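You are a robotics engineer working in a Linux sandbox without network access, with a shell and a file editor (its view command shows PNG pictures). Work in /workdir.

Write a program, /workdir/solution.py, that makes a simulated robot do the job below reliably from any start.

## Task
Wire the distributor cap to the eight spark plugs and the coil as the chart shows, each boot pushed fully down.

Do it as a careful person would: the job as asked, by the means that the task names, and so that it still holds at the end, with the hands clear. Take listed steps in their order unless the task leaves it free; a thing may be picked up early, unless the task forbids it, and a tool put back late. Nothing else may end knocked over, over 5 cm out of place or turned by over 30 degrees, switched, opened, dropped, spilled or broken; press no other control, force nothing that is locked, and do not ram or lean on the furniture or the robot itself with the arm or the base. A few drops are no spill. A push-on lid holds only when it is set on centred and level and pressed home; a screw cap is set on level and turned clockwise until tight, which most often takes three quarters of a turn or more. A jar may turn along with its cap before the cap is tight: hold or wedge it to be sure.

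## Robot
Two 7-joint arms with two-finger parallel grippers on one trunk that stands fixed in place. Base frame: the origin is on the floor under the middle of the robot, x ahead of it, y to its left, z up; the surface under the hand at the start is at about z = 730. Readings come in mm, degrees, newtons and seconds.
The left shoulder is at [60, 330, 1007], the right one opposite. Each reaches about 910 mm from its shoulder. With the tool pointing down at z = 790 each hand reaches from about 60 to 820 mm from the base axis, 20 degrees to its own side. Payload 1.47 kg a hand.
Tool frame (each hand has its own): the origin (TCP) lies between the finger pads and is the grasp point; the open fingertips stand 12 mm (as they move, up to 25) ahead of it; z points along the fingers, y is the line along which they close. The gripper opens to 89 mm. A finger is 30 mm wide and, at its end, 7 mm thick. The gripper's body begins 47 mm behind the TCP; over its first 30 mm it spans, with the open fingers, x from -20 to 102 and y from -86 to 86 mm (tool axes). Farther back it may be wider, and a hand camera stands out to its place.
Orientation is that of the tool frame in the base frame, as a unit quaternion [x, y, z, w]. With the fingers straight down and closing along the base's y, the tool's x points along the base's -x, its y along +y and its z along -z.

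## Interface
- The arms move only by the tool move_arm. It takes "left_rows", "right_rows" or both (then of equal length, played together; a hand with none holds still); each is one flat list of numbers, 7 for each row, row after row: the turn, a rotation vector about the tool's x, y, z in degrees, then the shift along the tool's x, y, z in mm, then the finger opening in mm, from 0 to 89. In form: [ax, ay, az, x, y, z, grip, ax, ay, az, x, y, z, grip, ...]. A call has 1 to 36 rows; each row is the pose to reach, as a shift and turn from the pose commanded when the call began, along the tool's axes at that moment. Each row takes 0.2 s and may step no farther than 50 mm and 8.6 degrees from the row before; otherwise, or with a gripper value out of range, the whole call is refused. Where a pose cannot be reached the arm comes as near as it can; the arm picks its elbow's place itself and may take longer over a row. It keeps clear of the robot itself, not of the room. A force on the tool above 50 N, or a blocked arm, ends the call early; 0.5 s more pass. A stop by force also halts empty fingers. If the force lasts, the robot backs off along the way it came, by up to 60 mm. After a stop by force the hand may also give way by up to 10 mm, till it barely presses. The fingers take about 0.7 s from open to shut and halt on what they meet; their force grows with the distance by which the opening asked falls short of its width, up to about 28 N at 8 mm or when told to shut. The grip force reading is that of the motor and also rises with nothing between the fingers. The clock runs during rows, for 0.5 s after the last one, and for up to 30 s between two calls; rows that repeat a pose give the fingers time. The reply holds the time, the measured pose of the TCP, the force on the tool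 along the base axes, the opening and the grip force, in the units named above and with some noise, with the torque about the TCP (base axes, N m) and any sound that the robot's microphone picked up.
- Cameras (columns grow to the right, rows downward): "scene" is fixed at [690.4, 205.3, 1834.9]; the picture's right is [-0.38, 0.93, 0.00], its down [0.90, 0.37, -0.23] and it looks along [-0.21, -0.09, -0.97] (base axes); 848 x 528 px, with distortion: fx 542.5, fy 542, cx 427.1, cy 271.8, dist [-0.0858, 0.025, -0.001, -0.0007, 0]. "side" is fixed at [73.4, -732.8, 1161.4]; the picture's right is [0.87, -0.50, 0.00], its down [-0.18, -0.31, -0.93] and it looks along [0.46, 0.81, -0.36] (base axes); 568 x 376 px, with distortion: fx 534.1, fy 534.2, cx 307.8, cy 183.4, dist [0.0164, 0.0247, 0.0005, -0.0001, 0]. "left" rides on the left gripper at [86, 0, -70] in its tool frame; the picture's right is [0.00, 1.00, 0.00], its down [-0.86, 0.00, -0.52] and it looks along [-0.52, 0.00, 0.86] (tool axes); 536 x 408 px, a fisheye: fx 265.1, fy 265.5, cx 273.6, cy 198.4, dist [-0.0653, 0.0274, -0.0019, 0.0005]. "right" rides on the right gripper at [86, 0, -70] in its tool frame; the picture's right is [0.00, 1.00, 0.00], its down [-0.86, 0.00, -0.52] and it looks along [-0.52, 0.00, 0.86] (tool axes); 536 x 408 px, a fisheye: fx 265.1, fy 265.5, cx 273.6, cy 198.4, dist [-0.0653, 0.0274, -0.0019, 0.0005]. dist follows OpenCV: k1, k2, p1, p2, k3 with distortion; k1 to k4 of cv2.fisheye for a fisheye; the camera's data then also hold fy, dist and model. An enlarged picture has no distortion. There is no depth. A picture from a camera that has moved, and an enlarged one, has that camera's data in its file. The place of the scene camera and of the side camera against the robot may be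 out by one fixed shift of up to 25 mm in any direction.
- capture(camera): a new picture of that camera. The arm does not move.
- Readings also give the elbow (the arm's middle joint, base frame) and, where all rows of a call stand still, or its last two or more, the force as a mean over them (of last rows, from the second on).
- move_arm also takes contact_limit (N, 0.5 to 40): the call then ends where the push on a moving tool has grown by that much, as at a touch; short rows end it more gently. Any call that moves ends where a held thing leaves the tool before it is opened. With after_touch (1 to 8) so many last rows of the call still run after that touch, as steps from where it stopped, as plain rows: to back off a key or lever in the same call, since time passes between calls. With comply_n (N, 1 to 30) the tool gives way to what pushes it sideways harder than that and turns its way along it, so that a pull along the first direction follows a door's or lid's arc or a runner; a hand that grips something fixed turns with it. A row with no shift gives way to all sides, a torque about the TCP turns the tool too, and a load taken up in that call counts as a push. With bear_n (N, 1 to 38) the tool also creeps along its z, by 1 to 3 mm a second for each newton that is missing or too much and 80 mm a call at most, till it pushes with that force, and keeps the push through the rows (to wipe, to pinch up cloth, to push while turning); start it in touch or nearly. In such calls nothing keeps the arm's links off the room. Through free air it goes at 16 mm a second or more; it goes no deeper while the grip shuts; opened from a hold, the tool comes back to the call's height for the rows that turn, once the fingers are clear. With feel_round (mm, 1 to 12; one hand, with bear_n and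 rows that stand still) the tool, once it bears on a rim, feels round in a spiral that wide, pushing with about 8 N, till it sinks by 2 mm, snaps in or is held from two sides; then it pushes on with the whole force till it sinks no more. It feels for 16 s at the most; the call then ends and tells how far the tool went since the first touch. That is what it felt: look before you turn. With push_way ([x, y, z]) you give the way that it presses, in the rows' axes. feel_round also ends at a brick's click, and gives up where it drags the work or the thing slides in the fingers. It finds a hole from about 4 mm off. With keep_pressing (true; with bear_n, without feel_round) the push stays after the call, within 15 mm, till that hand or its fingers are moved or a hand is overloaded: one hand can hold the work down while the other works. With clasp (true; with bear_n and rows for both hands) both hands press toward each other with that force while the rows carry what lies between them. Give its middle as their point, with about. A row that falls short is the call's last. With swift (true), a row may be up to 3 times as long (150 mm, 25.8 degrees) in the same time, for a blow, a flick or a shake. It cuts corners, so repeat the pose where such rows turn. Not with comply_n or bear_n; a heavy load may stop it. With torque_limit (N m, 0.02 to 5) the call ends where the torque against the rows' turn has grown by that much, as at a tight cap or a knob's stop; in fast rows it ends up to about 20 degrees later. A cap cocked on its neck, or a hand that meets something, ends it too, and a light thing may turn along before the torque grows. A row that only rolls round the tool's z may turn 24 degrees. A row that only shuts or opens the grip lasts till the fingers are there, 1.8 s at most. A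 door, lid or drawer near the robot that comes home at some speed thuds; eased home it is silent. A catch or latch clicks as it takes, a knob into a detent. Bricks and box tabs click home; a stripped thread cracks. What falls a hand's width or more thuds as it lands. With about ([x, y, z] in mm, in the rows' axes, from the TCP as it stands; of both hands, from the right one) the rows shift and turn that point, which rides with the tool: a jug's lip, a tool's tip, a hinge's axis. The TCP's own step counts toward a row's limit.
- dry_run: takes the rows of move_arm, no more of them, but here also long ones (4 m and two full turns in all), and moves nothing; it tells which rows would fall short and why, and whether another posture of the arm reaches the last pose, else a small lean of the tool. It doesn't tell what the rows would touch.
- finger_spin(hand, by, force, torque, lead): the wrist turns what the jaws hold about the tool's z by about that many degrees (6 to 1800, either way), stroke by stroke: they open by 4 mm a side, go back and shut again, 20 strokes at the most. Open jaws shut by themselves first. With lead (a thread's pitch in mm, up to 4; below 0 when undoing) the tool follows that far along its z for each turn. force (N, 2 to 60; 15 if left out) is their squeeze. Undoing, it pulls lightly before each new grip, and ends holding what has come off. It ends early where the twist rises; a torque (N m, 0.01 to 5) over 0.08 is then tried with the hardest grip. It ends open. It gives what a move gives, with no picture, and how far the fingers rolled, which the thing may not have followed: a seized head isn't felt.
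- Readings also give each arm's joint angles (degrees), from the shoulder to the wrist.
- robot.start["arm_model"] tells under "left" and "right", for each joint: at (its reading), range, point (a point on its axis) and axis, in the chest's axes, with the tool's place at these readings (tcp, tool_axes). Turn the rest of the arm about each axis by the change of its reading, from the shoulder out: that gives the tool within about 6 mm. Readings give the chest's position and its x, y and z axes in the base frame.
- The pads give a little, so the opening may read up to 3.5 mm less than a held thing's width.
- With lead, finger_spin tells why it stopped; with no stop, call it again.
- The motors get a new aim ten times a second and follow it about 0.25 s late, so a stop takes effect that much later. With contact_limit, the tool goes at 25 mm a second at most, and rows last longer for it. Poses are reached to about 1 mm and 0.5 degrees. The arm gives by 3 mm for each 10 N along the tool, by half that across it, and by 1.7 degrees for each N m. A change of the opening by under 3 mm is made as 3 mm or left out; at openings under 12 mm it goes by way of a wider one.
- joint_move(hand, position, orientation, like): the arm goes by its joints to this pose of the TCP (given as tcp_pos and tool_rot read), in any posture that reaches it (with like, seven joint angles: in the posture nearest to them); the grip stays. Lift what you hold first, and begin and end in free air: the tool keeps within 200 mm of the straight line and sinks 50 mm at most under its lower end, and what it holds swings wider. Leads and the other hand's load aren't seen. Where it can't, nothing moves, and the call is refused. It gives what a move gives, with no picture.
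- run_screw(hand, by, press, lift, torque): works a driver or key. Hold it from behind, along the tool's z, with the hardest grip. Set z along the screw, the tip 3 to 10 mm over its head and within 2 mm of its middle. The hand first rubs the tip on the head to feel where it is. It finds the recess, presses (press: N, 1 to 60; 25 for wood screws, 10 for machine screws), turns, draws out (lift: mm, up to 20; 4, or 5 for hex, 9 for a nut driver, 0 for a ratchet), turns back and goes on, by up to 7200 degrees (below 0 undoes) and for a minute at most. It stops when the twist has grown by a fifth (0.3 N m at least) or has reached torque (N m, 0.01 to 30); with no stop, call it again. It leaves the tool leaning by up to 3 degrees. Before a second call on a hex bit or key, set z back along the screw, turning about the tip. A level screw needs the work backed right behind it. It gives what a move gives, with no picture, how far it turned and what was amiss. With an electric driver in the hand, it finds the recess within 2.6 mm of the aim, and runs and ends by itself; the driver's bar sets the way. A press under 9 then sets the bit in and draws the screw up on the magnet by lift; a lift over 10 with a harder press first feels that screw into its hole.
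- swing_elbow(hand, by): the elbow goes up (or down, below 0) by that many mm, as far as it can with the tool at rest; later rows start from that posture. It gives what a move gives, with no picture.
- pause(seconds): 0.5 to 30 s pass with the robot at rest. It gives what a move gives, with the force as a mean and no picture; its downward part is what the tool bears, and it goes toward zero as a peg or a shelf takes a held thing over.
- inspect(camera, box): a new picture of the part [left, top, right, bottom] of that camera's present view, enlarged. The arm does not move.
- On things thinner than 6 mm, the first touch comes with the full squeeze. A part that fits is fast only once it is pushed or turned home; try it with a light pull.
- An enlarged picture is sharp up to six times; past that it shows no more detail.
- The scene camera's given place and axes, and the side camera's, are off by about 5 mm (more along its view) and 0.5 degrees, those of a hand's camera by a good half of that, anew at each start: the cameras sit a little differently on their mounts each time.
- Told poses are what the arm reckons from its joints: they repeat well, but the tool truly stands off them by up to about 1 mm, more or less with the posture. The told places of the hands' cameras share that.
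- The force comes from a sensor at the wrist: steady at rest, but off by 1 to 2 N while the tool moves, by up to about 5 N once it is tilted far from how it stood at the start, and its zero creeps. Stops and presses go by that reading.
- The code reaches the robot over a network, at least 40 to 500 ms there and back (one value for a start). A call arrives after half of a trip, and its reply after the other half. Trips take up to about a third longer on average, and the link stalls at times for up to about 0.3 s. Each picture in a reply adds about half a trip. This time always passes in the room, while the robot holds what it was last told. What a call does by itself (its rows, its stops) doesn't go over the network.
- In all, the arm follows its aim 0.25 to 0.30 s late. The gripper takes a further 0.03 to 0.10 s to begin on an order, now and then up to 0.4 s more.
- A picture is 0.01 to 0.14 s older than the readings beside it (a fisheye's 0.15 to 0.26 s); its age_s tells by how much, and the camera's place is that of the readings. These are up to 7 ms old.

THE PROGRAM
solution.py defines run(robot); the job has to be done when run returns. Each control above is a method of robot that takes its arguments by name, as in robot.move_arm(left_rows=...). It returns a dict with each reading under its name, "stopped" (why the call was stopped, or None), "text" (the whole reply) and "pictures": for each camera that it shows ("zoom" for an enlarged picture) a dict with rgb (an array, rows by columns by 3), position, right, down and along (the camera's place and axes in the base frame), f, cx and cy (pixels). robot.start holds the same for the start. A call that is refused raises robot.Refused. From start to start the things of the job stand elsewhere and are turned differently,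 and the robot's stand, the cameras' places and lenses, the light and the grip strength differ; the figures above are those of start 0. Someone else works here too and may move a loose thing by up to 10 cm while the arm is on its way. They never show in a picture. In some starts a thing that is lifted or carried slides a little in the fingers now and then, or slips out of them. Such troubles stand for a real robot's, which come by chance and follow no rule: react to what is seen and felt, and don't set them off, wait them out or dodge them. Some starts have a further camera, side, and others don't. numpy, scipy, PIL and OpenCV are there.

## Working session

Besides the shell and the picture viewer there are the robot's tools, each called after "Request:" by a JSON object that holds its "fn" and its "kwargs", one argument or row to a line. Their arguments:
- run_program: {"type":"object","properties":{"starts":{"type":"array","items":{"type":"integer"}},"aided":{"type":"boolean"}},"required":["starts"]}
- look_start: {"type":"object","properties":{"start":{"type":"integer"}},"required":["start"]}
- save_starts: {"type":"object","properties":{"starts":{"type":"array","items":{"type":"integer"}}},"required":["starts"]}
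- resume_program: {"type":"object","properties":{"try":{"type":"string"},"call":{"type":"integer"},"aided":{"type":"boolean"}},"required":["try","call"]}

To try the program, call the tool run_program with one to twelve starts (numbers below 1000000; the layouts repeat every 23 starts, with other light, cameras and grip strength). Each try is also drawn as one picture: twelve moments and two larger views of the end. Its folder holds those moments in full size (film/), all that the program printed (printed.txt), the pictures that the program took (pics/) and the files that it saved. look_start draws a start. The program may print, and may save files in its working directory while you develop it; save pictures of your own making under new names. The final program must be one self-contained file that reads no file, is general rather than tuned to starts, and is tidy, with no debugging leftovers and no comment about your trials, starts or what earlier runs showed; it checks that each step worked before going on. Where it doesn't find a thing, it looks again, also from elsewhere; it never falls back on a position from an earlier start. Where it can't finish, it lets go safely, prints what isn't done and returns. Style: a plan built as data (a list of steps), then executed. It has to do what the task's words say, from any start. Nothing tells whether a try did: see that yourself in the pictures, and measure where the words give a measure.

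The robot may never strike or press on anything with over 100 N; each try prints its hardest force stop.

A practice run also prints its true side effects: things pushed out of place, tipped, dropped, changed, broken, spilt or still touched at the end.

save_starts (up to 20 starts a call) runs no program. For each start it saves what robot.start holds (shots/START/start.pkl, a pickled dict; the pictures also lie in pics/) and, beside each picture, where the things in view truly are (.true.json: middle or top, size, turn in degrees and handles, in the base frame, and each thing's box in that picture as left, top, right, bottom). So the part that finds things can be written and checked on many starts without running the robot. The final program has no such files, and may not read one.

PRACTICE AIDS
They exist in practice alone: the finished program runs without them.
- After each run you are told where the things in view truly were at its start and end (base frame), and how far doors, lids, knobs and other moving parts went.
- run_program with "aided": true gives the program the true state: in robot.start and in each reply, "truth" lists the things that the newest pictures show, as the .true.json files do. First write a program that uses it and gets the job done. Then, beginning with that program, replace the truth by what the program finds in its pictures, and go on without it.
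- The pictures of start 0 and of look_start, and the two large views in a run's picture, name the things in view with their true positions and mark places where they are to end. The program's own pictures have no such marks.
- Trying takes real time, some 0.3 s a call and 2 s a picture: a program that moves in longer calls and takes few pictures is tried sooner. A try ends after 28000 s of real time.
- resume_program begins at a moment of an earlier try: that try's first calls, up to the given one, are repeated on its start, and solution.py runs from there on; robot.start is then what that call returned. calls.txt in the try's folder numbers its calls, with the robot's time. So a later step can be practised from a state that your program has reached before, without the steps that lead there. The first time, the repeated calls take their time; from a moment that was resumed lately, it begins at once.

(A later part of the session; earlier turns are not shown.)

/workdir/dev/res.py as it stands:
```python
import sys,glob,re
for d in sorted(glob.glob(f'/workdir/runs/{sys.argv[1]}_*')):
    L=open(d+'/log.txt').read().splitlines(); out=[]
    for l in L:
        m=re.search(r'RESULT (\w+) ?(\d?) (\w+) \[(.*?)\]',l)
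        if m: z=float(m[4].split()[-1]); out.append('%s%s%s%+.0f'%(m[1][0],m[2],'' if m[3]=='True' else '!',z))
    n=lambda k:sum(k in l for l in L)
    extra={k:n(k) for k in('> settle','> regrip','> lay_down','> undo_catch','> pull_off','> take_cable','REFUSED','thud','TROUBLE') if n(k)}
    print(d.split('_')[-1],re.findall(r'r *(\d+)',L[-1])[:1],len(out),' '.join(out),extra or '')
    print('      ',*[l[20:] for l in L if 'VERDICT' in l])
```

```bash
cd /workdir && python3 dev/res.py 015; grep -n "TROUBLE\|force" runs/015_*/log.txt | grep -v "touch\|contact" | cut -c1-260 | head -40
```

```text
start1 ['2811'] 18 t6+3 p6+0 t3+0 p3+5 c+3 c+2 t5-0 p5+1 t4+1 p4+1 t7-1 p7+1 t8+1 p8-1 t1-0 p1-0 t2+0 p2+4 {'> regrip': 5}
       VERDICT 10 t1+0.0 p1+1.0 t8+0.0 p8+1.0 t5+0.0 p5+1.0 t7+0.0 p7+1.0 t2+0.0 p2+1.0
start14 ['3181'] 18 t6+2 p6+2 t3+1 p3+2 c+2 c-0 t5+1 p5+2 t4+2 p4+2 t7+2 p7+1 t8+1 p8+2 t1+0 p1+1 t2+3 p2+2 {'> settle': 1, '> regrip': 3, '> lay_down': 2, '> take_cable': 3, 'TROUBLE': 17}
       VERDICT 10 t1+0.0 p1+1.0 t4+1.0 p4+1.0 t5+0.0 p5+1.0 t7+1.0 p7+1.0 t2+1.0 p2+1.0
start15 ['3241'] 18 t6+0 p6+7 t3+1 p3+1 c+1 c-0 t5+2 p5+4 t4+0 p4+1 t7+0 p7+0 t8+0 p8+2 t1+2 p1+2 t2+1 p2+1 {'> settle': 1, '> regrip': 3, 'TROUBLE': 7}
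       VERDICT 10 t1+1.0 p1+1.0 t8-0.0 p8+1.0 t5+1.0 p5+1.0 t7+1.0 p7+1.0 t2-0.0 p2+1.0
start16 ['2652'] 18 t6+1 p6+2 t3-0 p3+0 c-0 c+2 t5+0 p5+1 t4+1 p4+1 t7+1 p7+0 t8+0 p8+1 t1-1 p1+1 t2+0 p2+1 {'> settle': 1, '> regrip': 4, 'TROUBLE': 1}
       VERDICT 10 t1-0.0 p1+1.0 t4-0.0 p4+1.0 t5-0.0 p5+1.0 t7-0.0 p7+1.0 t2-0.0 p2+1.0
start17 ['2821'] 18 t6+2 p6+1 t3+1 p3+2 c+2 c+2 t5+0 p5+1 t4+2 p4+1 t7+1 p7+2 t8+0 p8+1 t1+2 p1+2 t2+3 p2-2 {'> regrip': 8, 'TROUBLE': 1}
       VERDICT 10 t1+1.0 p1+1.0 t3-0.0 p3+1.0 t6-0.0 p6+1.0 t5-0.0 p5+1.0 t2-0.0 p2+1.0
start18 ['2980'] 18 t6+3 p6+0 t3+1 p3+1 c+4 c+0 t5+1 p5+1 t4+2 p4+1 t7+1 p7+0 t8+4 p8+1 t1+1 p1+1 t2+0 p2+1 {'> regrip': 6, 'TROUBLE': 2}
       VERDICT 10 t1-0.0 p1+1.0 t4-0.0 p4+1.0 t3-0.0 p3+1.0 t5-0.0 p5+1.0 t2-0.0 p2+1.0
start19 ['2862'] 18 t6-1 p6+1 t3-0 p3+1 c+2 c+3 t5+1 p5+1 t4+1 p4-2 t7+0 p7+2 t8+0 p8+0 t1+0 p1+0 t2+0 p2+0 {'> lay_down': 4, '> take_cable': 4, 'TROUBLE': 13}
       VERDICT 10 t1+0.0 p1+1.0 t8+0.0 p8+1.0 t6+0.0 p6+1.0 t5+0.0 p5+1.0 t7+0.0 p7+1.0
start2 ['3374'] 18 t6+1 p6+2 t3-0 p3+1 c+1 c-1 t5-0 p5+1 t4+1 p4+0 t7+0 p7+1 t8+2 p8-0 t1-2 p1-0 t2+1 p2-0 {'> settle': 1, '> regrip': 1, '> lay_down': 2, '> undo_catch': 1, '> take_cable': 1, 'TROUBLE': 5}
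       VERDICT 10 t1-0.0 p1+1.0 t3-0.0 p3+1.0 t6-0.0 p6+1.0 t7-0.0 p7+1.0 t2+1.0 p2+1.0
start20 ['2908'] 18 t6+1 p6+0 t3+1 p3+1 c+1 c+0 t5+1 p5+2 t4+2 p4+1 t7+1 p7+2 t8-0 p8+1 t1+0 p1-0 t2+1 p2+1 {'> regrip': 8, 'TROUBLE': 6}
       VERDICT 10 t1-0.0 p1+1.0 t8-0.0 p8+1.0 t4-0.0 p4+1.0 t5-0.0 p5+1.0 t7-0.0 p7+1.0
start21 ['2456'] 18 t6+0 p6+1 t3-0 p3+0 c-0 c+1 t5+0 p5+1 t4-2 p4+2 t7+0 p7+2 t8-0 p8+1 t1-0 p1+1 t2+0 p2+0 {'> regrip': 1}
       VERDICT 10 t1-0.0 p1+1.0 t4-0.0 p4+1.0 t5-0.0 p5+1.0 t7-0.0 p7+1.0 t2-0.0 p2+1.0
start22 ['2786'] 18 t6+2 p6+1 t3+1 p3+1 c+4 c-2 t5+1 p5+1 t4+2 p4+1 t7+1 p7+1 t8+2 p8+1 t1+1 p1+0 t2+2 p2+1 {'> regrip': 1, '> lay_down': 1, '> take_cable': 1, 'TROUBLE': 5}
       VERDICT 10 t1+1.0 p1+1.0 t4-0.0 p4+1.0 t5-0.0 p5+1.0 t7-0.0 p7+1.0 t2-0.0 p2+1.0
start5 ['3108'] 18 t6+2 p6+1 t3+1 p3+1 c+2 c+1 t5+0 p5+0 t4+1 p4+1 t7+0 p7-0 t8+1 p8+1 t1-0 p1+3 t2+1 p2+1 {'> regrip': 6, '> lay_down': 2, '> take_cable': 2, 'TROUBLE': 9}
       VERDICT 10 t1+0.0 p1+1.0 t4+0.0 p4+1.0 t5+0.0 p5+1.0 t7+0.0 p7+1.0 t2+0.0 p2+1.0
runs/015_start1/log.txt:133: 134.3 r  263 c  70   move_arm l p[537  17 856] q[ 17  17  18 124 -70  23 -88] F[ 0  0 -1] w22.6 n13 stopped in row 10 (left hand): the force on the tool changed by as much as was asked; the 
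runs/015_start1/log.txt:134: 137.5 r  272 c  71   move_arm l p[530  17 857] q[ 17  16  18 125 -70  23 -87] F[0 0 0] w22.6 n21 stopped in row 12 (left hand): the force on the tool changed by as much as was asked; the 
runs/015_start1/log.txt:138: 140.9 r  283 c  73   move_arm l p[534  20 856] q[ 17  17  18 124 -70  23 -88] F[ 0 -1  1] w22.6 n13 stopped in row 8 (left hand): the force on the tool changed by as much as was asked; the c
runs/015_start1/log.txt:139: 144.2 r  295 c  74   move_arm l p[534  14 855] q[ 18  17  18 124 -70  24 -88] F[-1  0  0] w22.6 n17 stopped in row 12 (left hand): the force on the tool changed by as much as was asked; the 
runs/015_start1/log.txt:167: 165.5 r  354 c  91   move_arm r p[537 -98 853] q[  45   41  -49  121  103  100 -147] F[-2  0  0] w18.7 n13 stopped in row 7 (right hand): the force on the tool changed by as much as was asked; the 
runs/015_start1/log.txt:168: 168.6 r  360 c  92   move_arm r p[ 537 -103  852] q[  44   41  -49  121  103  100 -148] F[ 0  1 -2] w18.7 n16 stopped in row 11 (right hand): the force on the tool changed by as much as was asked; the
runs/015_start1/log.txt:172: 171.9 r  366 c  94   move_arm r p[ 534 -100  853] q[  45   41  -49  122  103  100 -148] F[ 0  0 -1] w18.7 n13 stopped in row 7 (right hand): the force on the tool changed by as much as was asked; the 
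runs/015_start1/log.txt:173: 174.8 r  372 c  95   move_arm r p[ 539 -100  853] q[  44   41  -49  121  103  100 -147] F[-2  1 -1] w18.7 n16 stopped in row 10 (right hand): the force on the tool changed by as much as was asked; the
runs/015_start1/log.txt:286: 272.6 r  597 c 150   move_arm r p[540  58 857] q[ 26  33  27 100 -61  57 -70] F[ 0  1 -1] w22.6 n13 stopped in row 12 (right hand): the force on the tool changed by as much as was asked; the
runs/015_start1/log.txt:287: 276.5 r  611 c 151   move_arm r p[532  61 858] q[ 27  32  27 101 -61  57 -70] F[ 1  0 -1] w22.6 n20 stopped in row 15 (right hand): the force on the tool changed by as much as was asked; the
runs/015_start1/log.txt:291: 280.0 r  625 c 153   move_arm r p[538  64 857] q[ 27  33  27  99 -61  57 -70] F[ 0  0 -1] w22.6 n13 stopped in row 8 (right hand): the force on the tool changed by as much as was asked; the 
runs/015_start1/log.txt:292: 283.7 r  640 c 154   move_arm r p[534  56 858] q[ 26  32  27 101 -61  56 -70] F[ 1  1 -1] w22.6 n19 stopped in row 14 (right hand): the force on the tool changed by as much as was asked; the
runs/015_start1/log.txt:321: 306.2 r  708 c 172   move_arm l p[507 168 849] q[ 118  -50 -121  124   41   52 -133] F[0 0 0] w18.7 n13 stopped in row 7 (left hand): the force on the tool changed by as much as was asked; the c
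runs/015_start1/log.txt:322: 308.7 r  714 c 173   move_arm l p[506 172 850] q[ 118  -50 -120  125   41   53 -133] F[ 0 -2  0] w18.7 n17 stopped in row 9 (left hand): the force on the tool changed by as much as was asked; the c
runs/015_start1/log.txt:326: 311.5 r  720 c 175   move_arm l p[508 170 849] q[ 118  -50 -120  124   40   52 -133] F[ 0 -1  1] w18.7 n13 stopped in row 4 (left hand): the force on the tool changed by as much as was asked; the c
runs/015_start1/log.txt:327: 313.8 r  727 c 176   move_arm l p[505 170 849] q[ 118  -50 -120  125   40   52 -133] F[1 0 0] w18.7 n14 stopped in row 7 (left hand): the force on the tool changed by as much as was asked; the c
runs/015_start1/log.txt:475: 437.2 r  973 c 249   move_arm l p[492  38 856] q[ 14  10  22 133 -73  22 -83] F[ 0 -1  0] w22.2 n13 stopped in row 8 (left hand): the force on the tool changed by as much as was asked; the c
runs/015_start1/log.txt:476: 440.3 r  981 c 250   move_arm l p[485  38 857] q[ 14   9  22 134 -73  22 -82] F[ 1 -1  2] w22.2 n19 stopped in row 11 (left hand): the force on the tool changed by as much as was asked; the 
runs/015_start1/log.txt:480: 443.0 r  987 c 252   move_arm l p[488  38 854] q[ 14  10  22 134 -74  22 -82] F[ 0 -1  1] w22.2 n13 stopped in row 4 (left hand): the force on the tool changed by as much as was asked; the c
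runs/015_start1/log.txt:481: 444.8 r  991 c 253   move_arm l p[488  38 854] q[ 14  10  22 134 -74  22 -82] F[0 0 1] w22.2 n13 stopped in row 5 (left hand): the force on the tool changed by as much as was asked; the c
runs/015_start1/log.txt:509: 466.1 r 1049 c 270   move_arm r p[613  16 856] q[ 150  -60 -116  106    7   22  -85] F[-1 -1 -1] w22.6 n13 stopped in row 8 (right hand): the force on the tool changed by as much as was asked; the 
runs/015_start1/log.txt:510: 469.9 r 1058 c 271   move_arm r p[613   8 856] q[ 148  -60 -116  106    7   23  -86] F[-1  0 -1] w22.6 n17 stopped in row 15 (right hand): the force on the tool changed by as much as was asked; the
runs/015_start1/log.txt:514: 473.2 r 1064 c 273   move_arm r p[609  12 856] q[ 148  -59 -116  107    7   22  -85] F[ 0  0 -1] w22.6 n13 stopped in row 7 (right hand): the force on the tool changed by as much as was asked; the 
runs/015_start1/log.txt:515: 477.3 r 1072 c 274   move_arm r p[618  12 856] q[ 149  -60 -116  104    6   24  -85] F[-2  0 -1] w22.6 n17 stopped in row 16 (right hand): the force on the tool changed by as much as was asked; the
runs/015_start1/log.txt:638: 571.2 r 1271 c 326   move_arm r p[509  -8 856] q[ 18  16  22 125 -69  31 -80] F[ 0  0 -1] w22.6 n13 stopped in row 10 (right hand): the force on the tool changed by as much as was asked; the
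runs/015_start1/log.txt:639: 575.0 r 1281 c 327   move_arm r p[501  -8 856] q[ 19  15  23 126 -69  31 -79] F[ 1  0 -1] w22.6 n20 stopped in row 15 (right hand): the force on the tool changed by as much as was asked; the
runs/015_start1/log.txt:643: 578.8 r 1289 c 329   move_arm r p[505  -4 857] q[ 19  16  23 125 -69  31 -80] F[ 0 -1 -1] w22.6 n13 stopped in row 9 (right hand): the force on the tool changed by as much as was asked; the 
runs/015_start1/log.txt:644: 582.5 r 1297 c 330   move_arm r p[505 -12 857] q[ 18  14  22 127 -69  30 -80] F[ 1  1 -2] w22.6 n18 stopped in row 15 (right hand): the force on the tool changed by as much as was asked; the
runs/015_start1/log.txt:674: 605.1 r 1337 c 348   move_arm l p[552 168 852] q[ 123  -55 -122  115   36   53 -128] F[0 0 1] w18.7 n13 stopped in row 7 (left hand): the force on the tool changed by as much as was asked; the c
runs/015_start1/log.txt:675: 607.8 r 1341 c 349   move_arm l p[552 172 851] q[ 122  -55 -122  115   36   54 -127] F[ 0 -1  0] w18.7 n15 stopped in row 9 (left hand): the force on the tool changed by as much as was asked; the c
runs/015_start1/log.txt:679: 611.2 r 1345 c 351   move_arm l p[555 170 852] q[ 123  -56 -122  114   36   54 -127] F[0 0 0] w18.7 n13 stopped in row 8 (left hand): the force on the tool changed by as much as was asked; the c
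runs/015_start1/log.txt:680: 614.0 r 1349 c 352   move_arm l p[550 170 852] q[ 122  -55 -121  115   36   53 -127] F[ 1 -1  1] w18.7 n18 stopped in row 10 (left hand): the force on the tool changed by as much as was asked; the 
runs/015_start1/log.txt:804: 722.4 r 1507 c 415   move_arm l p[515  82 859] q[ 12   8  16 135 -75  16 -87] F[ 0 -1  0] w22.2 n13 stopped in row 11 (left hand): the force on the tool changed by as much as was asked; the 
runs/015_start1/log.txt:805: 726.0 r 1514 c 416   move_arm l p[507  82 860] q[ 12   7  16 136 -76  15 -86] F[ 1 -1  0] w22.2 n21 stopped in row 14 (left hand): the force on the tool changed by as much as was asked; the 
runs/015_start1/log.txt:809: 729.8 r 1522 c 418   move_arm l p[512  86 859] q[ 11   7  15 136 -76  15 -86] F[ 0 -2  0] w22.2 n13 stopped in row 10 (left hand): the force on the tool changed by as much as was asked; the 
runs/015_start1/log.txt:810: 733.7 r 1531 c 419   move_arm l p[511  77 859] q[ 12   8  16 135 -76  16 -85] F[0 0 0] w22.2 n19 stopped in row 15 (left hand): the force on the tool changed by as much as was asked; the 
runs/015_start1/log.txt:838: 755.8 r 1569 c 436   move_arm r p[492 -95 854] q[  42   31  -43  131   98   92 -152] F[-1  0  0] w18.7 n13 stopped in row 7 (right hand): the force on the tool changed by as much as was asked; the 
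runs/015_start1/log.txt:839: 758.6 r 1573 c 437   move_arm r p[491 -99 853] q[  42   31  -43  131   98   92 -152] F[-1  1 -1] w18.7 n16 stopped in row 10 (right hand): the force on the tool changed by as much as was asked; the
runs/015_start1/log.txt:843: 762.5 r 1580 c 439   move_arm r p[487 -97 854] q[  42   30  -43  132   98   91 -153] F[ 0  0 -1] w18.7 n13 stopped in row 10 (right hand): the force on the tool changed by as much as was asked; the
runs/015_start1/log.txt:844: 765.3 r 1584 c 440   move_arm r p[493 -97 854] q[  42   31  -42  130   98   92 -152] F[-2  0 -1] w18.7 n19 stopped in row 10 (right hand): the force on the tool changed by as much as was asked; the
```

```bash
cd /workdir && grep -n "stopped" runs/015_*/log.txt | grep -v "as much as was asked" | cut -c1-250 | sed 's/runs.015_//; s/log.txt//'; echo; grep -n "TROUBLE" runs/015_*/log.txt | sed 's/runs.015_//; s/.log.txt//' | cut -c1-170 | grep -v "in survey\|in take_\|in close_in\|in approach\|in look_closely\|in carry\|in hang"
```

```text
start20/:1222:1032.8 r 2058 c 629   move_arm l p[452 119 837] q[ 48   1 -25 146 -99   7 -69] F[ 3 -2 -2] w22.9 n1 stopped in row 1 (left hand): the force on the tool passed its limit at 52 N (the readings
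start22/:1536:1219.8 r 2491 c 779   move_arm r p[473  73 844] q[ 24  21  25 121 -75  30 -79] F[0 0 0] w22.8 n1 stopped in row 1 (right hand): the force on the tool passed its limit at 50 N (the reading heard: snap
start5/:148: 153.7 r  310 c  81   move_arm l p[512 149 846] q[  6   6  14 140 -86  14 -76] F[ 0 -2  0] w22.5 n1 stopped in row 1 (left hand): the force on the tool passed its limit at 50 N (the readings heard: snap

start14:428: 390.0 r  808 c 227 TROUBLE in pick no yellow lead lies within reach
start14:513: 449.3 r  874 c 265 TROUBLE in pick no yellow lead lies within reach
start14:1406:1247.9 r 2459 c 723 TROUBLE in pick the left fingers met something on their way
start14:1446:1275.5 r 2483 c 739 TROUBLE in pick the left fingers met something on their way
start14:1679:1480.2 r 2800 c 853 TROUBLE in pick the right fingers met something on their way
start14:1723:1506.2 r 2822 c 869 TROUBLE in pick the right fingers met something on their way
start14:1755:1524.6 r 2836 c 880 TROUBLE in pick the right fingers met something on their way
start15:436: 413.3 r  843 c 236 TROUBLE in pick no yellow lead lies within reach
start15:518: 475.7 r  921 c 273 TROUBLE in pick no yellow lead lies within reach
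start15:598: 535.0 r  997 c 310 TROUBLE in pick no yellow lead lies within reach
start15:681: 603.2 r 1077 c 348 TROUBLE in pick no yellow lead lies within reach
start15:763: 663.3 r 1151 c 385 TROUBLE in pick no yellow lead lies within reach
start15:843: 723.3 r 1223 c 422 TROUBLE in pick no yellow lead lies within reach
start15:925: 785.2 r 1283 c 459 TROUBLE in pick no yellow lead lies within reach
start16:478: 378.9 r  850 c 262 TROUBLE in pick no yellow lead lies within reach
start17:1384:1193.6 r 2473 c 731 TROUBLE in leave the right arm did not arrive: it fell short
start18:457: 426.8 r  849 c 238 TROUBLE in pick no yellow lead lies within reach
start18:1137:1059.2 r 2023 c 593 TROUBLE in fit the boot does not snap home on plug 7
start19:462: 359.4 r  770 c 239 TROUBLE in pick the right fingers met something on their way
start19:504: 383.4 r  796 c 255 TROUBLE in pick the right fingers met something on their way
start19:604: 455.9 r  921 c 302 TROUBLE in pick the right fingers met something on their way
start19:642: 479.1 r  952 c 318 TROUBLE in pick the right fingers met something on their way
start19:1854:1314.8 r 2556 c 875 TROUBLE in pick no red lead lies within reach
start2:1299:1239.0 r 2528 c 663 TROUBLE in catch the right fingers closed to 0 mm
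start2:1338:1275.5 r 2603 c 680 TROUBLE in catch the right fingers closed to 0 mm
start2:1378:1315.8 r 2684 c 697 TROUBLE in catch the right fingers closed to 0 mm
start2:1424:1355.9 r 2763 c 715 TROUBLE in check_grip the boot for tower 1 sits 5 mm off in the fingers
start2:1425:1355.9 r 2763 c 715 TROUBLE in catch the boot for tower 1 sits 5 mm off in the fingers
start20:452: 393.7 r  794 c 245 TROUBLE in pick no yellow lead lies within reach
start20:1276:1066.1 r 2156 c 661 TROUBLE in fit the boot does not snap home on tower 8
start20:1277:1066.1 r 2156 c 661 TROUBLE in fit_inner the boot does not snap home on tower 8
start20:1414:1171.3 r 2425 c 732 TROUBLE in pick the left fingers met something on their way
start22:435: 352.3 r  758 c 230 TROUBLE in pick no yellow lead lies within reach
start22:516: 407.4 r  831 c 268 TROUBLE in pick no yellow lead lies within reach
start22:627: 499.0 r  966 c 317 TROUBLE in pick the right fingers met something on their way
start5:780: 689.7 r 1466 c 413 TROUBLE in pick the right fingers met something on their way
start5:1144: 991.8 r 2026 c 587 TROUBLE in pick the right arm finds no free way
start5:1564:1362.2 r 2779 c 806 TROUBLE in pick the right arm finds no free way
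```

```bash
cd /workdir && sed -n 1188,1312p runs/015_start20/log.txt | cut -c1-175 | sed 's/q\[[^]]*\]//; s/stopped in row \([0-9]*\) ([a-z]* hand): the force on the tool/S\1/' | cut -c15-
```

```text
c 607   move_arm l p[449 119 857]  F[ 0 -1  0] w22.9 n20 S14 changed by as much as
c 608   move_arm l p[453 118 856]  F[ 0  0 -1] w22.9 n1 
c 608 < centre True
c 608 > centre left
c 609   move_arm l p[454 123 856]  F[ 0 -1  0] w22.9 n13 S10 changed by as much as
c 610   move_arm l p[452 115 856]  F[0 0 0] w22.9 n19 S15 changed by as much as wa
c 611   move_arm l p[454 119 857]  F[ 0 -1  0] w22.9 n1 
c 611 < centre True
c 611 < enter [ 0.3 -0.8 -0.3] home False off [ 2.7  0.1 13.7]
c 611 > push tower 8
c 612   move_arm l p[453 119 853]  F[ 0 -1  0] w22.9 n1 
c 613   move_arm l p[453 119 851]  F[-2  1  6] w22.9 n1 
c 614   move_arm l p[453 119 851]  F[-3  2 12] w22.9 n1 
c 615   move_arm l p[453 119 850]  F[-3  1 17] w22.9 n1 
c 616   move_arm l p[453 119 849]  F[-4  2 22] w22.9 n1 
c 617   move_arm l p[453 119 848]  F[-3  1 27] w22.9 n1 
c 618   move_arm l p[453 119 845]  F[ 6 -5 -9] w22.9 n1  heard: snap
c 618 < push False home False off [1.8 0.2 1.5]
c 618 > regrip tower 8
c 618 > check_grip tower 8
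c 619     TRUTH held left mid [-4.75  0.   20.96] true [-3.8   0.49 20.67]
c 619     TRUTH held right mid [-3.71  0.   21.15] true [-3.    0.05 21.43]
c 619 look 127 check_grip left
c 619   neck_shift 0.0
c 620   move_arm l p[453 119 845]  F[0 0 0] w28.1 n1 
c 621   move_arm l p[453 119 845]  F[0 0 0] w28.1 n1 
c 622   move_arm l p[453 119 845]  F[0 0 0] w22.9 n1 
c 622 > push tower 8
c 623   move_arm l p[453 119 845]  F[ 2 -2  0] w22.9 n1 
c 624   move_arm l p[453 119 845]  F[-4  2 12] w22.9 n1 
c 625   move_arm l p[453 119 844]  F[-3  1 17] w22.9 n1 
c 626   move_arm l p[453 119 844]  F[-4  3 25] w22.9 n1 
c 627   move_arm l p[453 119 844]  F[-5  2 31] w22.9 n1 
c 628   move_arm l p[452 120 840]  F[ 0  0 25] w22.9 n1 
c 629   move_arm l p[452 119 837]  F[ 3 -2 -2] w22.9 n1 S1 passed its limit at 52 
c 630   move_arm l p[452 119 837]  F[ 1 -1  0] w22.9 n1 
c 630 < push False home False off [ 0.7  0.2 -5.9]
c 630 > regrip tower 8
c 630 > check_grip tower 8
c 631     TRUTH held left mid [-4.75 -0.   20.96] true [-7.52  0.21 15.42]
c 631     TRUTH held right mid [-3.71  0.   21.15] true [-3.05  0.37 21.19]
c 631 look 128 check_grip left
c 631   neck_shift -6.0
c 632   move_arm l p[452 119 837]  F[0 0 0] w28.1 n1 
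c 633   move_arm l p[452 119 843]  F[0 0 0] w28.1 n1 
c 634   move_arm l p[452 119 843]  F[1 0 0] w22.9 n1 
c 634 > push tower 8
c 635   move_arm l p[452 119 843]  F[-3  2 10] w22.9 n1 
c 636   move_arm l p[452 119 843]  F[-3  1 14] w22.9 n1 
c 637   move_arm l p[452 119 843]  F[-4  3 21] w22.9 n1 
c 638   move_arm l p[452 119 842]  F[-4  1 28] w22.9 n1 
c 639   move_arm l p[452 119 838]  F[-1  0 24] w22.9 n1 
c 640   move_arm l p[452 119 837]  F[-3  2 34] w23.1 n1 
c 641   move_arm l p[452 120 837]  F[-3  1 36] w23.1 n1 
c 642   move_arm l p[452 120 837]  F[-3  1 42] w23.1 n1 
c 643   move_arm l p[452 119 838]  F[ 4 -3 -1] w22.9 n1 
c 643 < push False home False off [ 0.7  0.4 -5.5]
c 643 > regrip tower 8
c 643 > check_grip tower 8
c 644     TRUTH held left mid [-4.74  0.   20.67] true [-7.22  0.12 15.46]
c 644     TRUTH held right mid [-3.71  0.   21.15] true [-2.92  0.35 21.26]
c 644 look 129 check_grip left
c 644   neck_shift -5.5
c 645   move_arm l p[453 120 838]  F[ 1 -1 -1] w28.1 n1 
c 646   move_arm l p[453 120 843]  F[ 0  0 -1] w28.1 n1 
c 647   move_arm l p[453 119 843]  F[0 0 0] w22.9 n1 
c 647 > push tower 8
c 648   move_arm l p[453 119 843]  F[-3  0  9] w22.9 n1 
c 649   move_arm l p[452 119 843]  F[-5  2 17] w22.9 n1 
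c 650   move_arm l p[452 119 843]  F[-3  3 22] w22.9 n1 
c 651   move_arm l p[452 119 843]  F[-5  2 29] w22.9 n1 
c 652   move_arm l p[452 120 837]  F[ 0 -2 24] w22.9 n1 
c 653   move_arm l p[452 120 837]  F[-2  2 32] w22.9 n1 
c 654   move_arm l p[452 120 837]  F[-2  1 37] w22.9 n1 
c 655   move_arm l p[452 120 837]  F[-5  2 44] w22.9 n1 
c 656   move_arm l p[452 119 837]  F[ 2 -3  0] w22.9 n1 
c 656 < push False home False off [ 0.5  0.3 -5.9]
c 656 > regrip tower 8
c 656 > check_grip tower 8
c 657     TRUTH held left mid [-4.36  0.   20.77] true [-7.23  0.06 15.31]
c 657     TRUTH held right mid [-3.71  0.   21.15] true [-2.9   0.5  20.96]
c 657 look 130 check_grip left
c 657   neck_shift -6.0
c 658   move_arm l p[452 120 838]  F[1 0 1] w28.1 n1 
c 659   move_arm l p[451 120 842]  F[ 0  0 -1] w28.1 n1 
c 660   move_arm l p[452 119 843]  F[ 0 -2  0] w22.9 n1 
c 660 > draw_off tower 8
c 661   move_arm l p[452 120 898]  F[ 1  0 -1] w22.9 n10  heard: pop
c 661 TROUBLE in fit the boot does not snap home on tower 8
c 661 TROUBLE in fit_inner the boot does not snap home on tower 8
c 661 > retreat
c 661 > fit_inner
c 661 > carry
c 662   move_arm l p[412 125 984]  F[ 2 -2 -1] w22.9 r p[ 536 -115  985] q[  64   20  -70  128   95   90 -134] F[-1  1  0] w
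c 662 > carry
c 663   move_arm l p[421 123 880]  F[ 1 -1  0] w22.9 r p[ 536 -106  880] q[  53   37  -57  127  107   98 -145] F[0 0 0] w13.3 n10 
c 663 > fit tower 8
c 663 > check_grip tower 8
c 664     TRUTH held left mid [-5.44  0.   20.57] true [-4.5   0.09 19.59]
c 664     TRUTH held right mid [-3.71  0.   21.15] true [-3.47 -0.14 21.16]
c 664 look 131 check_grip left
c 664   neck_shift 0.0
c 665   move_arm l p[450 119 870]  F[ 0  0 -1] w22.9 n2 
c 665 > enter tower 8
c 666   move_arm l p[451 118 863]  F[ 0  0 -1] w22.9 n1 
c 667   move_arm l p[451 118 856]  F[ 0 -1  0] w22.9 n5 
c 667 > centre left
c 668   move_arm l p[455 118 856]  F[ 0  0 -1] w22.9 n13 S9 changed by as much as 
c 669   move_arm l p[447 120 855]  F[ 1 -1  0] w22.9 n19 S15 changed by as much as
c 670   move_arm l p[451 118 856]  F[0 0 0] w22.9 n1 
c 670 < centre True
c 670 > centre left
c 671   move_arm l p[452 124 856]  F[ 0 -1  0] w22.9 n13 S12 changed by as much as
c 672   move_arm l p[450 115 856]  F[ 1  1 -1] w22.9 n21 S16 changed by as much as
c 673   move_arm l p[451 118 856]  F[1 0 0] w22.9 n1 
c 673 < centre True
c 673 < enter [ 0.4  0.2 -1.1] home False off [ 0.7 -0.2 13.9]
c 673 > push tower 8
c 674   move_arm l p[451 119 852]  F[0 1 1] w22.9 n1 
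c 675   move_arm l p[451 119 850]  F[-1  2  5] w22.9 n1 
c 676   move_arm l p[451 119 849]  F[-2  2 11] w22.9 n1 
c 677   move_arm l p[451 119 848]  F[-1  2 16] w22.9 n1 
c 678   move_arm l p[451 119 847]  F[-4  3 23] w22.9 n1 
c 679   move_arm l p[451 119 847]  F[-4  4 27] w22.9 n1 
c 680   move_arm l p[452 119 846]  F[ 3 -2 -2] w22.9 n1 
```

```bash
cd /workdir && f(){ sed -n $2p runs/015_start$1/log.txt | sed 's/q\[[^]]*\]//; s/stopped in row \([0-9]*\) ([a-z]* hand): the force on the tool/S\1/' | cut -c15-150; }; f 22 1524,1552; echo; f 5 137,162; echo; sed -n 1376,1392p runs/015_start17/log.txt | cut -c15-200
```

```text
c 770   move_arm r p[473  78 857]  F[ 0 -1 -1] w22.8 n13 S10 changed by as much as was asked; the
c 771   move_arm r p[474  69 856]  F[ 0  1 -1] w22.8 n18 S14 changed by as much as was asked; the
c 772   move_arm r p[474  74 856]  F[ 0  0 -1] w22.8 n1 
c 772 < centre True
c 772 < enter [-0.2 -0.2 -0.3] home False off [ 1.2  0.5 13.5]
c 772 > push tower 1
c 773   move_arm r p[474  74 852]  F[-1 -1  1] w22.8 n1 
c 774   move_arm r p[474  73 851]  F[-2 -2  5] w22.8 n1 
c 775   move_arm r p[474  73 851]  F[-2 -3 10] w22.8 n1 
c 776   move_arm r p[474  73 850]  F[-3 -3 14] w22.8 n1 
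c 777   move_arm r p[474  73 849]  F[-4 -5 18] w22.8 n1 
c 778   move_arm r p[474  73 848]  F[-2 -3 21] w22.8 n1 
c 779   move_arm r p[473  73 844]  F[0 0 0] w22.8 n1 S1 passed its limit at 50 N (the reading heard: snap
c 780   move_arm r p[474  73 845]  F[ 0  0 -1] w22.8 n1 
c 780 < push False home True off [ 1.1 -0.   1.6]
c 780 > regrip tower 1
c 780 > check_grip tower 1
c 781     TRUTH held left mid [-2.31 -0.   22.11] true [-2.07 -0.16 21.5 ]
c 781     TRUTH held right mid [-4.75  0.   21.3 ] true [-4.26 -0.68 20.79]
c 781 look 174 check_grip right
c 781   neck_shift 0.0
c 782   move_arm r p[474  73 845]  F[0 0 0] w27.9 n1 
c 783   move_arm r p[474  73 845]  F[0 0 0] w27.9 n1 
c 784   move_arm r p[474  73 845]  F[0 0 0] w22.8 n1 
c 784 > push tower 1
c 785   move_arm r p[474  73 845]  F[-3 -3  6] w22.8 n1 
c 786   move_arm r p[473  73 844]  F[-3 -4 12] w22.8 n1 
c 787   move_arm r p[473  73 844]  F[-4 -5 17] w22.8 n1 
c 788   move_arm r p[473  73 844]  F[-3 -4 22] w22.8 n1 

c  73   move_arm l p[512 154 858]  F[-1 -1  1] w22.5 n13 S9 changed by as much as was asked; the c
c  74   move_arm l p[512 146 857]  F[ 0 -1  0] w22.5 n18 S13 changed by as much as was asked; the 
c  75   move_arm l p[512 149 856]  F[ 0 -1 -1] w22.5 n1 
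c  75 < centre True
c  75 < enter [ 0.  -1.4 -0.7] home False off [-0.  -0.1 11.5]
c  75 > push tower 6
c  76   move_arm l p[512 149 854]  F[-1 -3  3] w22.5 n1 
c  77   move_arm l p[512 149 853]  F[-4  0 10] w22.5 n1 
c  78   move_arm l p[512 149 852]  F[-2 -1 14] w22.5 n1 
c  79   move_arm l p[512 149 851]  F[-3  0 17] w22.5 n1 
c  80   move_arm l p[512 149 850]  F[-3  0 23] w22.5 n1 
c  81   move_arm l p[512 149 846]  F[ 0 -2  0] w22.5 n1 S1 passed its limit at 50 N (the readings heard: snap
c  82   move_arm l p[512 149 846]  F[ 0 -2  0] w22.5 n1 
c  82 < push False home True off [ 0.1 -0.3  1.6]
c  82 > regrip tower 6
c  82 > check_grip tower 6
c  83 look 28 check_grip left
c  83   neck_shift 0.0
c  84   move_arm l p[512 149 846]  F[ 0 -2  0] w27.5 n1 
c  85   move_arm l p[512 149 846]  F[ 0 -2  0] w27.5 n1 
c  86   move_arm l p[512 149 846]  F[ 0 -2  0] w22.5 n1 
c  86 > push tower 6
c  87   move_arm l p[512 149 846]  F[-4  0  7] w22.5 n1 
c  88   move_arm l p[512 149 846]  F[-5  1 14] w22.5 n1 
c  89   move_arm l p[512 149 846]  F[-4  0 19] w22.5 n1 
c  90   move_arm l p[512 149 846]  F[-5  1 26] w22.5 n1 

c 727   move_arm r p[473 147 844] q[ 41  36  22  95 -60  57 -69] F[-1 -1  2] w22.8 n1 
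c 727 < push True home True off [ 1.8 -0.3  1.9]
c 727 > leave tower 1
c 727 RESULT tower 1 True [ 1.8 -0.3  1.9]
c 728   move_arm r p[474 148 844] q[ 41  36  22  96 -60  57 -69] F[0 0 1] w30.0 n1 
c 729   move_arm r p[434 158 901] q[ 42  29  26  97 -55  63 -71] F[0 0 1] w30.0 n4 
c 730   move_arm r p[429 155 914] q[ 42  28  26  97 -54  64 -72] F[0 0 0] w30.0 n5 
c 731   move_arm r p[429 155 914] q[ 42  28  26  97 -54  64 -72] F[0 0 0] w30.0 n5 
c 731 TROUBLE in leave the right arm did not arrive: it fell short
c 731 > retreat
c 732   move_arm l p[522 284 924] q[  10   41  -40   98   68  120 -151] F[ 0 -1  0] w13.2 n10 
c 732 > fit plug 1
c 732 > check_grip plug 1
c 733     TRUTH held left mid [-3.35 -0.   21.36] true [-3.97 -0.11 19.57]
c 733 look 126 check_grip left
c 733   neck_shift 0.0
c 734   move_arm l p[513 257 871] q[  14   44  -39  102   71  115 -155] F[ 0 -1  0] w13.2 n10 
```

```bash
cd /workdir && ls runs | cut -d_ -f1 | sort | uniq -c | tr '\n' ';'; echo; grep -h "heard" runs/01[0-5]_*/log.txt | sed 's/.*heard/heard/' | sort | uniq -c; grep -n -B1 "pop" runs/01[0-5]_*/log.txt | cut -c1-140; du -sh runs; df -h /workdir | tail -1
```

```text
      1 003;      1 004;      1 005;      1 006;      1 007;      4 008;      1 009;      3 010;      3 011;      8 012;     12 013;     12 014;     12 015;
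      2 heard: pop
    670 heard: snap
      2 heard: thud
      6 heard: thud, thud
runs/015_start18/log.txt-1135-1056.3 r 2015 c 592 > draw_off plug 7
runs/015_start18/log.txt:1136:1059.2 r 2023 c 593   move_arm l p[613 195 884] q[  10   45  -26   92   82  103 -140] F[-2  0  0] w18.7 n10  h
--
runs/015_start20/log.txt-1274-1063.4 r 2142 c 660 > draw_off tower 8
runs/015_start20/log.txt:1275:1066.1 r 2156 c 661   move_arm l p[452 120 898] q[  49  -12  -24  151  -68   14 -102] F[ 1  0 -1] w22.9 n10  h
5.9G	runs
/dev/vda        252G  7.5G   74G  10% /
```

```bash
cd /workdir && cat src/p1_geometry.py src/p2_camera.py src/p4_bench.py
```

```text
"""Wires a V8 distributor cap to its eight spark plugs and the coil, with two arms."""
from dataclasses import dataclass, field
from functools import cached_property
from itertools import product

import cv2
import numpy as np
from scipy.optimize import least_squares
from scipy.spatial.distance import cdist
from scipy.spatial.transform import Rotation

# ---------------------------------------------------------------- geometry (mm, degrees)

UP = np.array([0.0, 0.0, 1.0])
FINGERS_DOWN = np.diag([-1.0, 1.0, -1.0])


class Trouble(Exception):
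    """A step did not work; the message says what was seen or felt."""


def vec(*values):
    return np.array(values, float)


def unit(v):
    return v / np.maximum(np.linalg.norm(v, axis=-1, keepdims=True), 1e-9)


def length(v):
    return np.linalg.norm(v, axis=-1)


def square_to(v, axis):
    """The unit part of v that is square to axis."""
    return unit(v - axis * np.sum(v * axis, axis=-1, keepdims=True))


def angle_between(a, b):
    return float(np.degrees(np.arccos(np.clip(unit(a) @ unit(b), -1, 1))))


def turn(axis, degrees):
    return Rotation.from_rotvec(np.asarray(axis, float) * degrees, degrees=True).as_matrix()


def turn_vector(matrix):
    return Rotation.from_matrix(matrix).as_rotvec(degrees=True)


def heading(degrees):
    return vec(np.cos(np.radians(degrees)), np.sin(np.radians(degrees)), 0)


def attitude(yaw, tilt):
    """Fingers down, tipped away from the camera's side by tilt; at yaw 0 the camera is on the robot's side."""
    return turn(UP, yaw) @ turn((0, 1, 0), -tilt) @ FINGERS_DOWN


@dataclass
class Pose:
    p: np.ndarray
    R: np.ndarray

    def out(self, local):
        return np.asarray(local, float) @ self.R.T + self.p

    def into(self, points):
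        return (np.asarray(points, float) - self.p) @ self.R

    def then(self, other):
        return Pose(self.out(other.p), self.R @ other.R)

    def inverse(self):
        return Pose(-self.p @ self.R, self.R.T)

    def moved(self, shift):
        return Pose(self.p + shift, self.R)

    def backed(self, distance):
        return self.moved(-distance * self.R[:, 2])

    def toward(self, other, share):
        return Pose(self.p + share * (other.p - self.p), self.R @ turn(turn_vector(self.R.T @ other.R), share))

    def gap(self, other):
        return float(length(other.p - self.p)), float(length(turn_vector(self.R.T @ other.R)))


# ---------------------------------------------------------------- pictures

TABLE_TINT = vec(0.80, 1.0, 0.90)


class View:
    """One picture with its camera; the camera's axes are right, down and along."""

    def __init__(self, picture):
        self.rgb = np.asarray(picture["rgb"], np.float32)
        axes = np.array([picture["right"], picture["down"], picture["along"]], float).T
        self.pose = Pose(vec(*picture["position"]), Rotation.from_matrix(axes).as_matrix())
        self.focal = vec(picture["f"], picture.get("fy", picture["f"]))
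        self.centre = vec(picture["cx"], picture["cy"])
        self.fisheye = picture["dist"] if picture.get("model") == "fisheye" else None
        self.size = vec(*self.rgb.shape[1::-1])
        self.hidden = np.zeros(self.rgb.shape[:2], np.float32)

    @cached_property
    def layers(self):
        return colour_layers(self)

    def pixels(self, points, pose=None):
        local = (pose or self.pose).into(points)
        if self.fisheye is None:
            return local[..., :2] / np.maximum(local[..., 2:], 1e-3) * self.focal + self.centre
        t = np.arctan2(length(local[..., :2]), local[..., 2])[..., None]
        bent = t * (1 + sum(k * t ** (2 * i + 2) for i, k in enumerate(self.fisheye)))
        return unit(local[..., :2]) * bent * self.focal + self.centre

    def rays(self, pixels):
        flat = (np.asarray(pixels, float) - self.centre) / self.focal
        return unit(np.concatenate([flat, np.ones_like(flat[..., :1])], -1) @ self.pose.R.T)

    def scale(self, point):
        """Pixels for each mm at that point."""
        return self.focal[0] / max(self.pose.into(point)[2], 1.0)

    def shows(self, points):
        at = self.pixels(points)
        return np.all((at >= 0) & (at <= self.size - 1), axis=-1)

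    def hide(self, points):
        """Marks what the hull of these points covers as hidden."""
        ahead = points[self.pose.into(points)[:, 2] > 5]
        if len(ahead) > 2:
            cv2.fillConvexPoly(self.hidden, cv2.convexHull(np.clip(self.pixels(ahead), -3e4, 3e4).astype(np.int32)), 1.0)

    def at(self, layer, points, outside=0.0):
        return sample(layer, self.pixels(points), outside)

    def logs(self, blur=1.0):
        """The logarithms of red, green and blue."""
        return np.log(cv2.GaussianBlur(self.rgb, (0, 0), blur) + 6).transpose(2, 0, 1)


def sample(layer, pixels, outside=0.0):
    flat = np.clip(pixels.reshape(-1, 2), -9, 9999).astype(np.float32)
    padded = np.resize(flat, (-(-len(flat) // 1024), 1024, 2))
    values = cv2.remap(layer, padded, None, cv2.INTER_LINEAR, borderValue=[outside] * 4)
    return values.reshape(-1, *layer.shape[2:])[:len(flat)].reshape(pixels.shape[:-1] + layer.shape[2:])


def above(values, limit, softness):
    return (0.5 + 0.5 * np.tanh((values - limit) / softness)).astype(np.float32)


def grid(*axes):
    return np.stack(np.meshgrid(*axes, indexing="ij"), -1)


def table_gains(view):
    """Gains that bring the green table to a standard colour; ones if it is not in the picture."""
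    r, g, b = view.logs()
    green = (g - r > 0.1) & (g - b > -0.03) & (g - r < 0.45)
    if green.mean() < 0.03:
        return np.ones(3, np.float32)
    return (130 * TABLE_TINT / np.median(view.rgb[green], axis=0)).astype(np.float32)


def brass_spots(view, scale):
    """Pixel middles of the brass terminals."""
    r, g, b = view.logs()
    mask = ((g - b - 0.5 * abs(r - g) > 0.1) & (r - g < 0.45) & (r - g > -0.02)).astype(np.uint8)
    mask = cv2.morphologyEx(mask, cv2.MORPH_OPEN, np.ones((3, 3)))
    mask = cv2.morphologyEx(mask, cv2.MORPH_CLOSE, np.ones((5, 5)))
    outlines = cv2.findContours(mask, cv2.RETR_EXTERNAL, cv2.CHAIN_APPROX_NONE)[0]
    blobs = [cv2.moments(cv2.convexHull(outline)) for outline in outlines]
    spots = [(m["m10"] / m["m00"], m["m01"] / m["m00"]) for m in blobs if 12 < m["m00"] / scale ** 2 < 100]
    return np.array(spots).reshape(-1, 2)

# ---------------------------------------------------------------- the test bench
# Its frame has the origin on the table under the cap's middle, x toward the coil, y to the odd plugs.

FIRING_ORDER = (1, 8, 4, 3, 6, 5, 7, 2)
TOWER_RING = 49.0
BRASS_HEIGHT = 96.5
CAP_TOP = 78.0
CAP_RADIUS = 62.0


@dataclass(frozen=True)
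class Post:
    """A terminal. top is the height of its tip, seat that of a boot's mouth when it is fully down."""
    name: str
    x: float
    y: float
    top: float
    seat: float
    kind: Kind

    def at(self, height):
        return vec(self.x, self.y, height)


def bench_posts(first_tower):
    """All terminals by name; the towers go clockwise in firing order from the bearing of number 1."""
    posts = [Post("centre", 0, 0, 98, 81, BLACK), Post("coil", 110, 0, 97.2, 80.2, BLACK)]
    for step, number in enumerate(FIRING_ORDER):
        x, y, _ = TOWER_RING * heading(first_tower - 45 * step)
        posts.append(Post(f"tower {number}", x, y, 98, 81, BLACK))
        posts.append(Post(f"plug {number}", 45 * ((number - 1) // 2) - 50, 115 if number % 2 else -115, 95, 62, GREY))
    return {post.name: post for post in posts}


BRASS = np.array([TOWER_RING * heading(22.5 + 45 * i) for i in range(8)] + [vec(0, 0, 0), vec(110, 0, -0.8)]) + BRASS_HEIGHT * UP


def balls(points, radius):
    """Rows of x, y, z and radius."""
    points = np.reshape(points, (-1, 3))
    return np.column_stack([points, np.full(len(points), radius)])


def rod(start, end, radius, spacing):
    return balls(np.linspace(start, end, int(length(np.subtract(end, start)) / spacing) + 2), radius)


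def shell(low, high, spacing):
    """Points on the faces of a box."""
    points = grid(*(np.linspace(a, b, int((b - a) / spacing) + 2) for a, b in zip(low, high))).reshape(-1, 3)
    return points[np.any(np.isclose(points, low) | np.isclose(points, high), axis=1)]


def drum(x, radius, top):
    rings = [(r, top) for r in np.arange(radius, 0, -12)] + [(radius, z) for z in np.arange(top, 10, -14)]
    return [vec(x, 0, z) + r * heading(a) for r, z in rings for a in np.arange(0, 360, 600 / r)]


def bench_shape(posts):
    """The bench as a cloud of balls, with the room that the chart behind it may take up."""
    parts = [shell((-75, y, 5), (109, y + 60, 45), 9) for y in (99, -159)]
    parts += [drum(0, CAP_RADIUS - 1, CAP_TOP - 1), drum(110, 29, 76)]
    plate, bolts = grid(np.linspace(-98, 148, 26), np.linspace(-168, 168, 35), [5.5]), grid([-91, 141], [-161, 161], [7])
    shape = [balls(part, 1.0) for part in parts] + [balls(plate, 3.0), balls(bolts, 7.0), balls(vec(-56, 46, 38), 21.0)]
    for post in posts.values():
        shape += [rod(post.at(post.seat), post.at(post.top - 13), 7.0, 5), balls(post.at(post.top - 4), 4.0)]
        if post.kind is GREY:
            shape.append(balls(post.at(50), 11.0))
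    shape += [rod((255 + 0.3 * z, -290, z), (255 + 0.3 * z, 290, z), 15.0, 30) for z in range(15, 280, 30)]
    return np.vstack(shape)


def lying_places(places):
    """Of these places, those where a boot may lie beside the bench and those where it may lie on it."""
    x, y, z = places.T
    on_plate = (abs(x - 30) < 115) & (abs(y) < 165)
    near = (abs(x - 30) < 180) & (abs(y) < 230)
    inside = (abs(x - 17) < 92) & (abs(abs(y) - 129) < 30) & (z < 48) | (np.hypot(x, y) < CAP_RADIUS) & (z < CAP_TOP)
    beside = ~on_plate & (z < 36)
    return places[beside], places[near & ~beside & ~inside]


def boot_shape(boot):
    r = boot.kind.radius
    return rod(boot.point(r / 2), boot.point(boot.kind.length - r), r, 5)


def arch_shape(one, other, cable_length):
    """A fitted lead's cable, taken as half an ellipse between the necks of its boots."""
    start, end = (post.at(post.seat + post.kind.length) for post in (one, other))
    half = length(end - start) / 2
    rise = np.sqrt(max(2 * (cable_length / np.pi) ** 2 - half ** 2, 900))
    return balls([start + (end - start) * (1 - cos) / 2 + rise * sin * UP for cos, sin, _ in map(heading, range(0, 181, 5))], 4.0)


def brass_misses(view, spots, bench, camera=None):
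    """For each brass terminal, the nearest spot seen and how far off it is in mm."""
    gaps = length(view.pixels(bench.out(BRASS), camera)[:, None] - spots) / view.scale(bench.out(BRASS[8]))
    return spots[gaps.argmin(1)], gaps.min(1)


def rough_bench(view, target):
    """The bench's frame from one picture of the brass terminals, which lie as high as the target, or None."""
    spots = brass_spots(view, view.scale(target))
    if len(spots) < 8:
        return None
    rays = view.rays(spots)
    tips = view.pose.p + rays * ((target[2] - view.pose.p[2]) / rays[:, 2:])
    guesses = [Pose(tip - BRASS_HEIGHT * UP, turn(UP, yaw)) for tip in tips for yaw in range(-180, 180, 2)]
    costs = [np.minimum(brass_misses(view, spots, guess)[1], 8).sum() for guess in guesses]
    best = guesses[np.argmin(costs)]
    misses = brass_misses(view, spots, best)[1]
    return best if misses[-1] < 6 and np.sum(misses < 5) >= 8 else None


def adjust_bench(views, rough):
    """The bench's frame and the error of the camera's mount, from pictures of the terminals from all round.

    Each picture's own place is allowed a small error too.
    """
    spots = [brass_spots(view, view.scale(rough.out(BRASS[8]))) for view in views]
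    seen = [(view, found) for view, found in zip(views, spots) if len(found)]
    spreads = np.repeat([np.inf, 3, 0.3, 0.6], [4, 3, 3, 3 * len(seen)])

    def unpack(x):
        error = Pose(x[4:7], turn(x[7:10], 1))
        cameras = [view.pose.then(error).moved(shift) for (view, _), shift in zip(seen, x[10:].reshape(-1, 3))]
        return Pose(rough.p + x[:3], rough.R @ turn(UP, x[3])), error, cameras

    def misses(x, matches):
        bench, _, cameras = unpack(x)
        gaps = [(view.pixels(bench.out(BRASS), camera) - near)[ok] / view.scale(bench.out(BRASS[8]))
                for (view, _), camera, (near, ok) in zip(seen, cameras, matches)]
        return np.concatenate([np.vstack(gaps).ravel() / 0.15, x / spreads])

    x = np.zeros(len(spreads))
    for gate in (16, 8, 3, 1.5):
        bench, _, cameras = unpack(x)
        nearest = [brass_misses(view, found, bench, camera) for (view, found), camera in zip(seen, cameras)]
        matches = [(near, gaps < gate) for near, gaps in nearest]
        if sum(ok.sum() >= 6 for _, ok in matches) < 4:
            raise Trouble("the brass terminals do not show clearly enough")
        x = least_squares(misses, x, loss="soft_l1", x_scale="jac", args=(matches,)).x
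    return unpack(x)[:2]


def first_tower(view, bench):
    """The bearing of the tower that the white label on the cap marks as number 1."""
    bearings = 22.5 + 45 * np.arange(8)
    patch = grid(np.arange(-5, 6.0), np.arange(-5, 6.0), [CAP_TOP]).reshape(-1, 3)
    r, g, b = view.logs()
    white = above(b - r, -0.1, 0.05)
    shares = [view.at(white, bench.out(patch + 27 * heading(bearing))).mean() for bearing in bearings]
    if max(shares) < 0.5:
        raise Trouble("the label of tower 1 does not show")
    return bearings[np.argmax(shares)]
```

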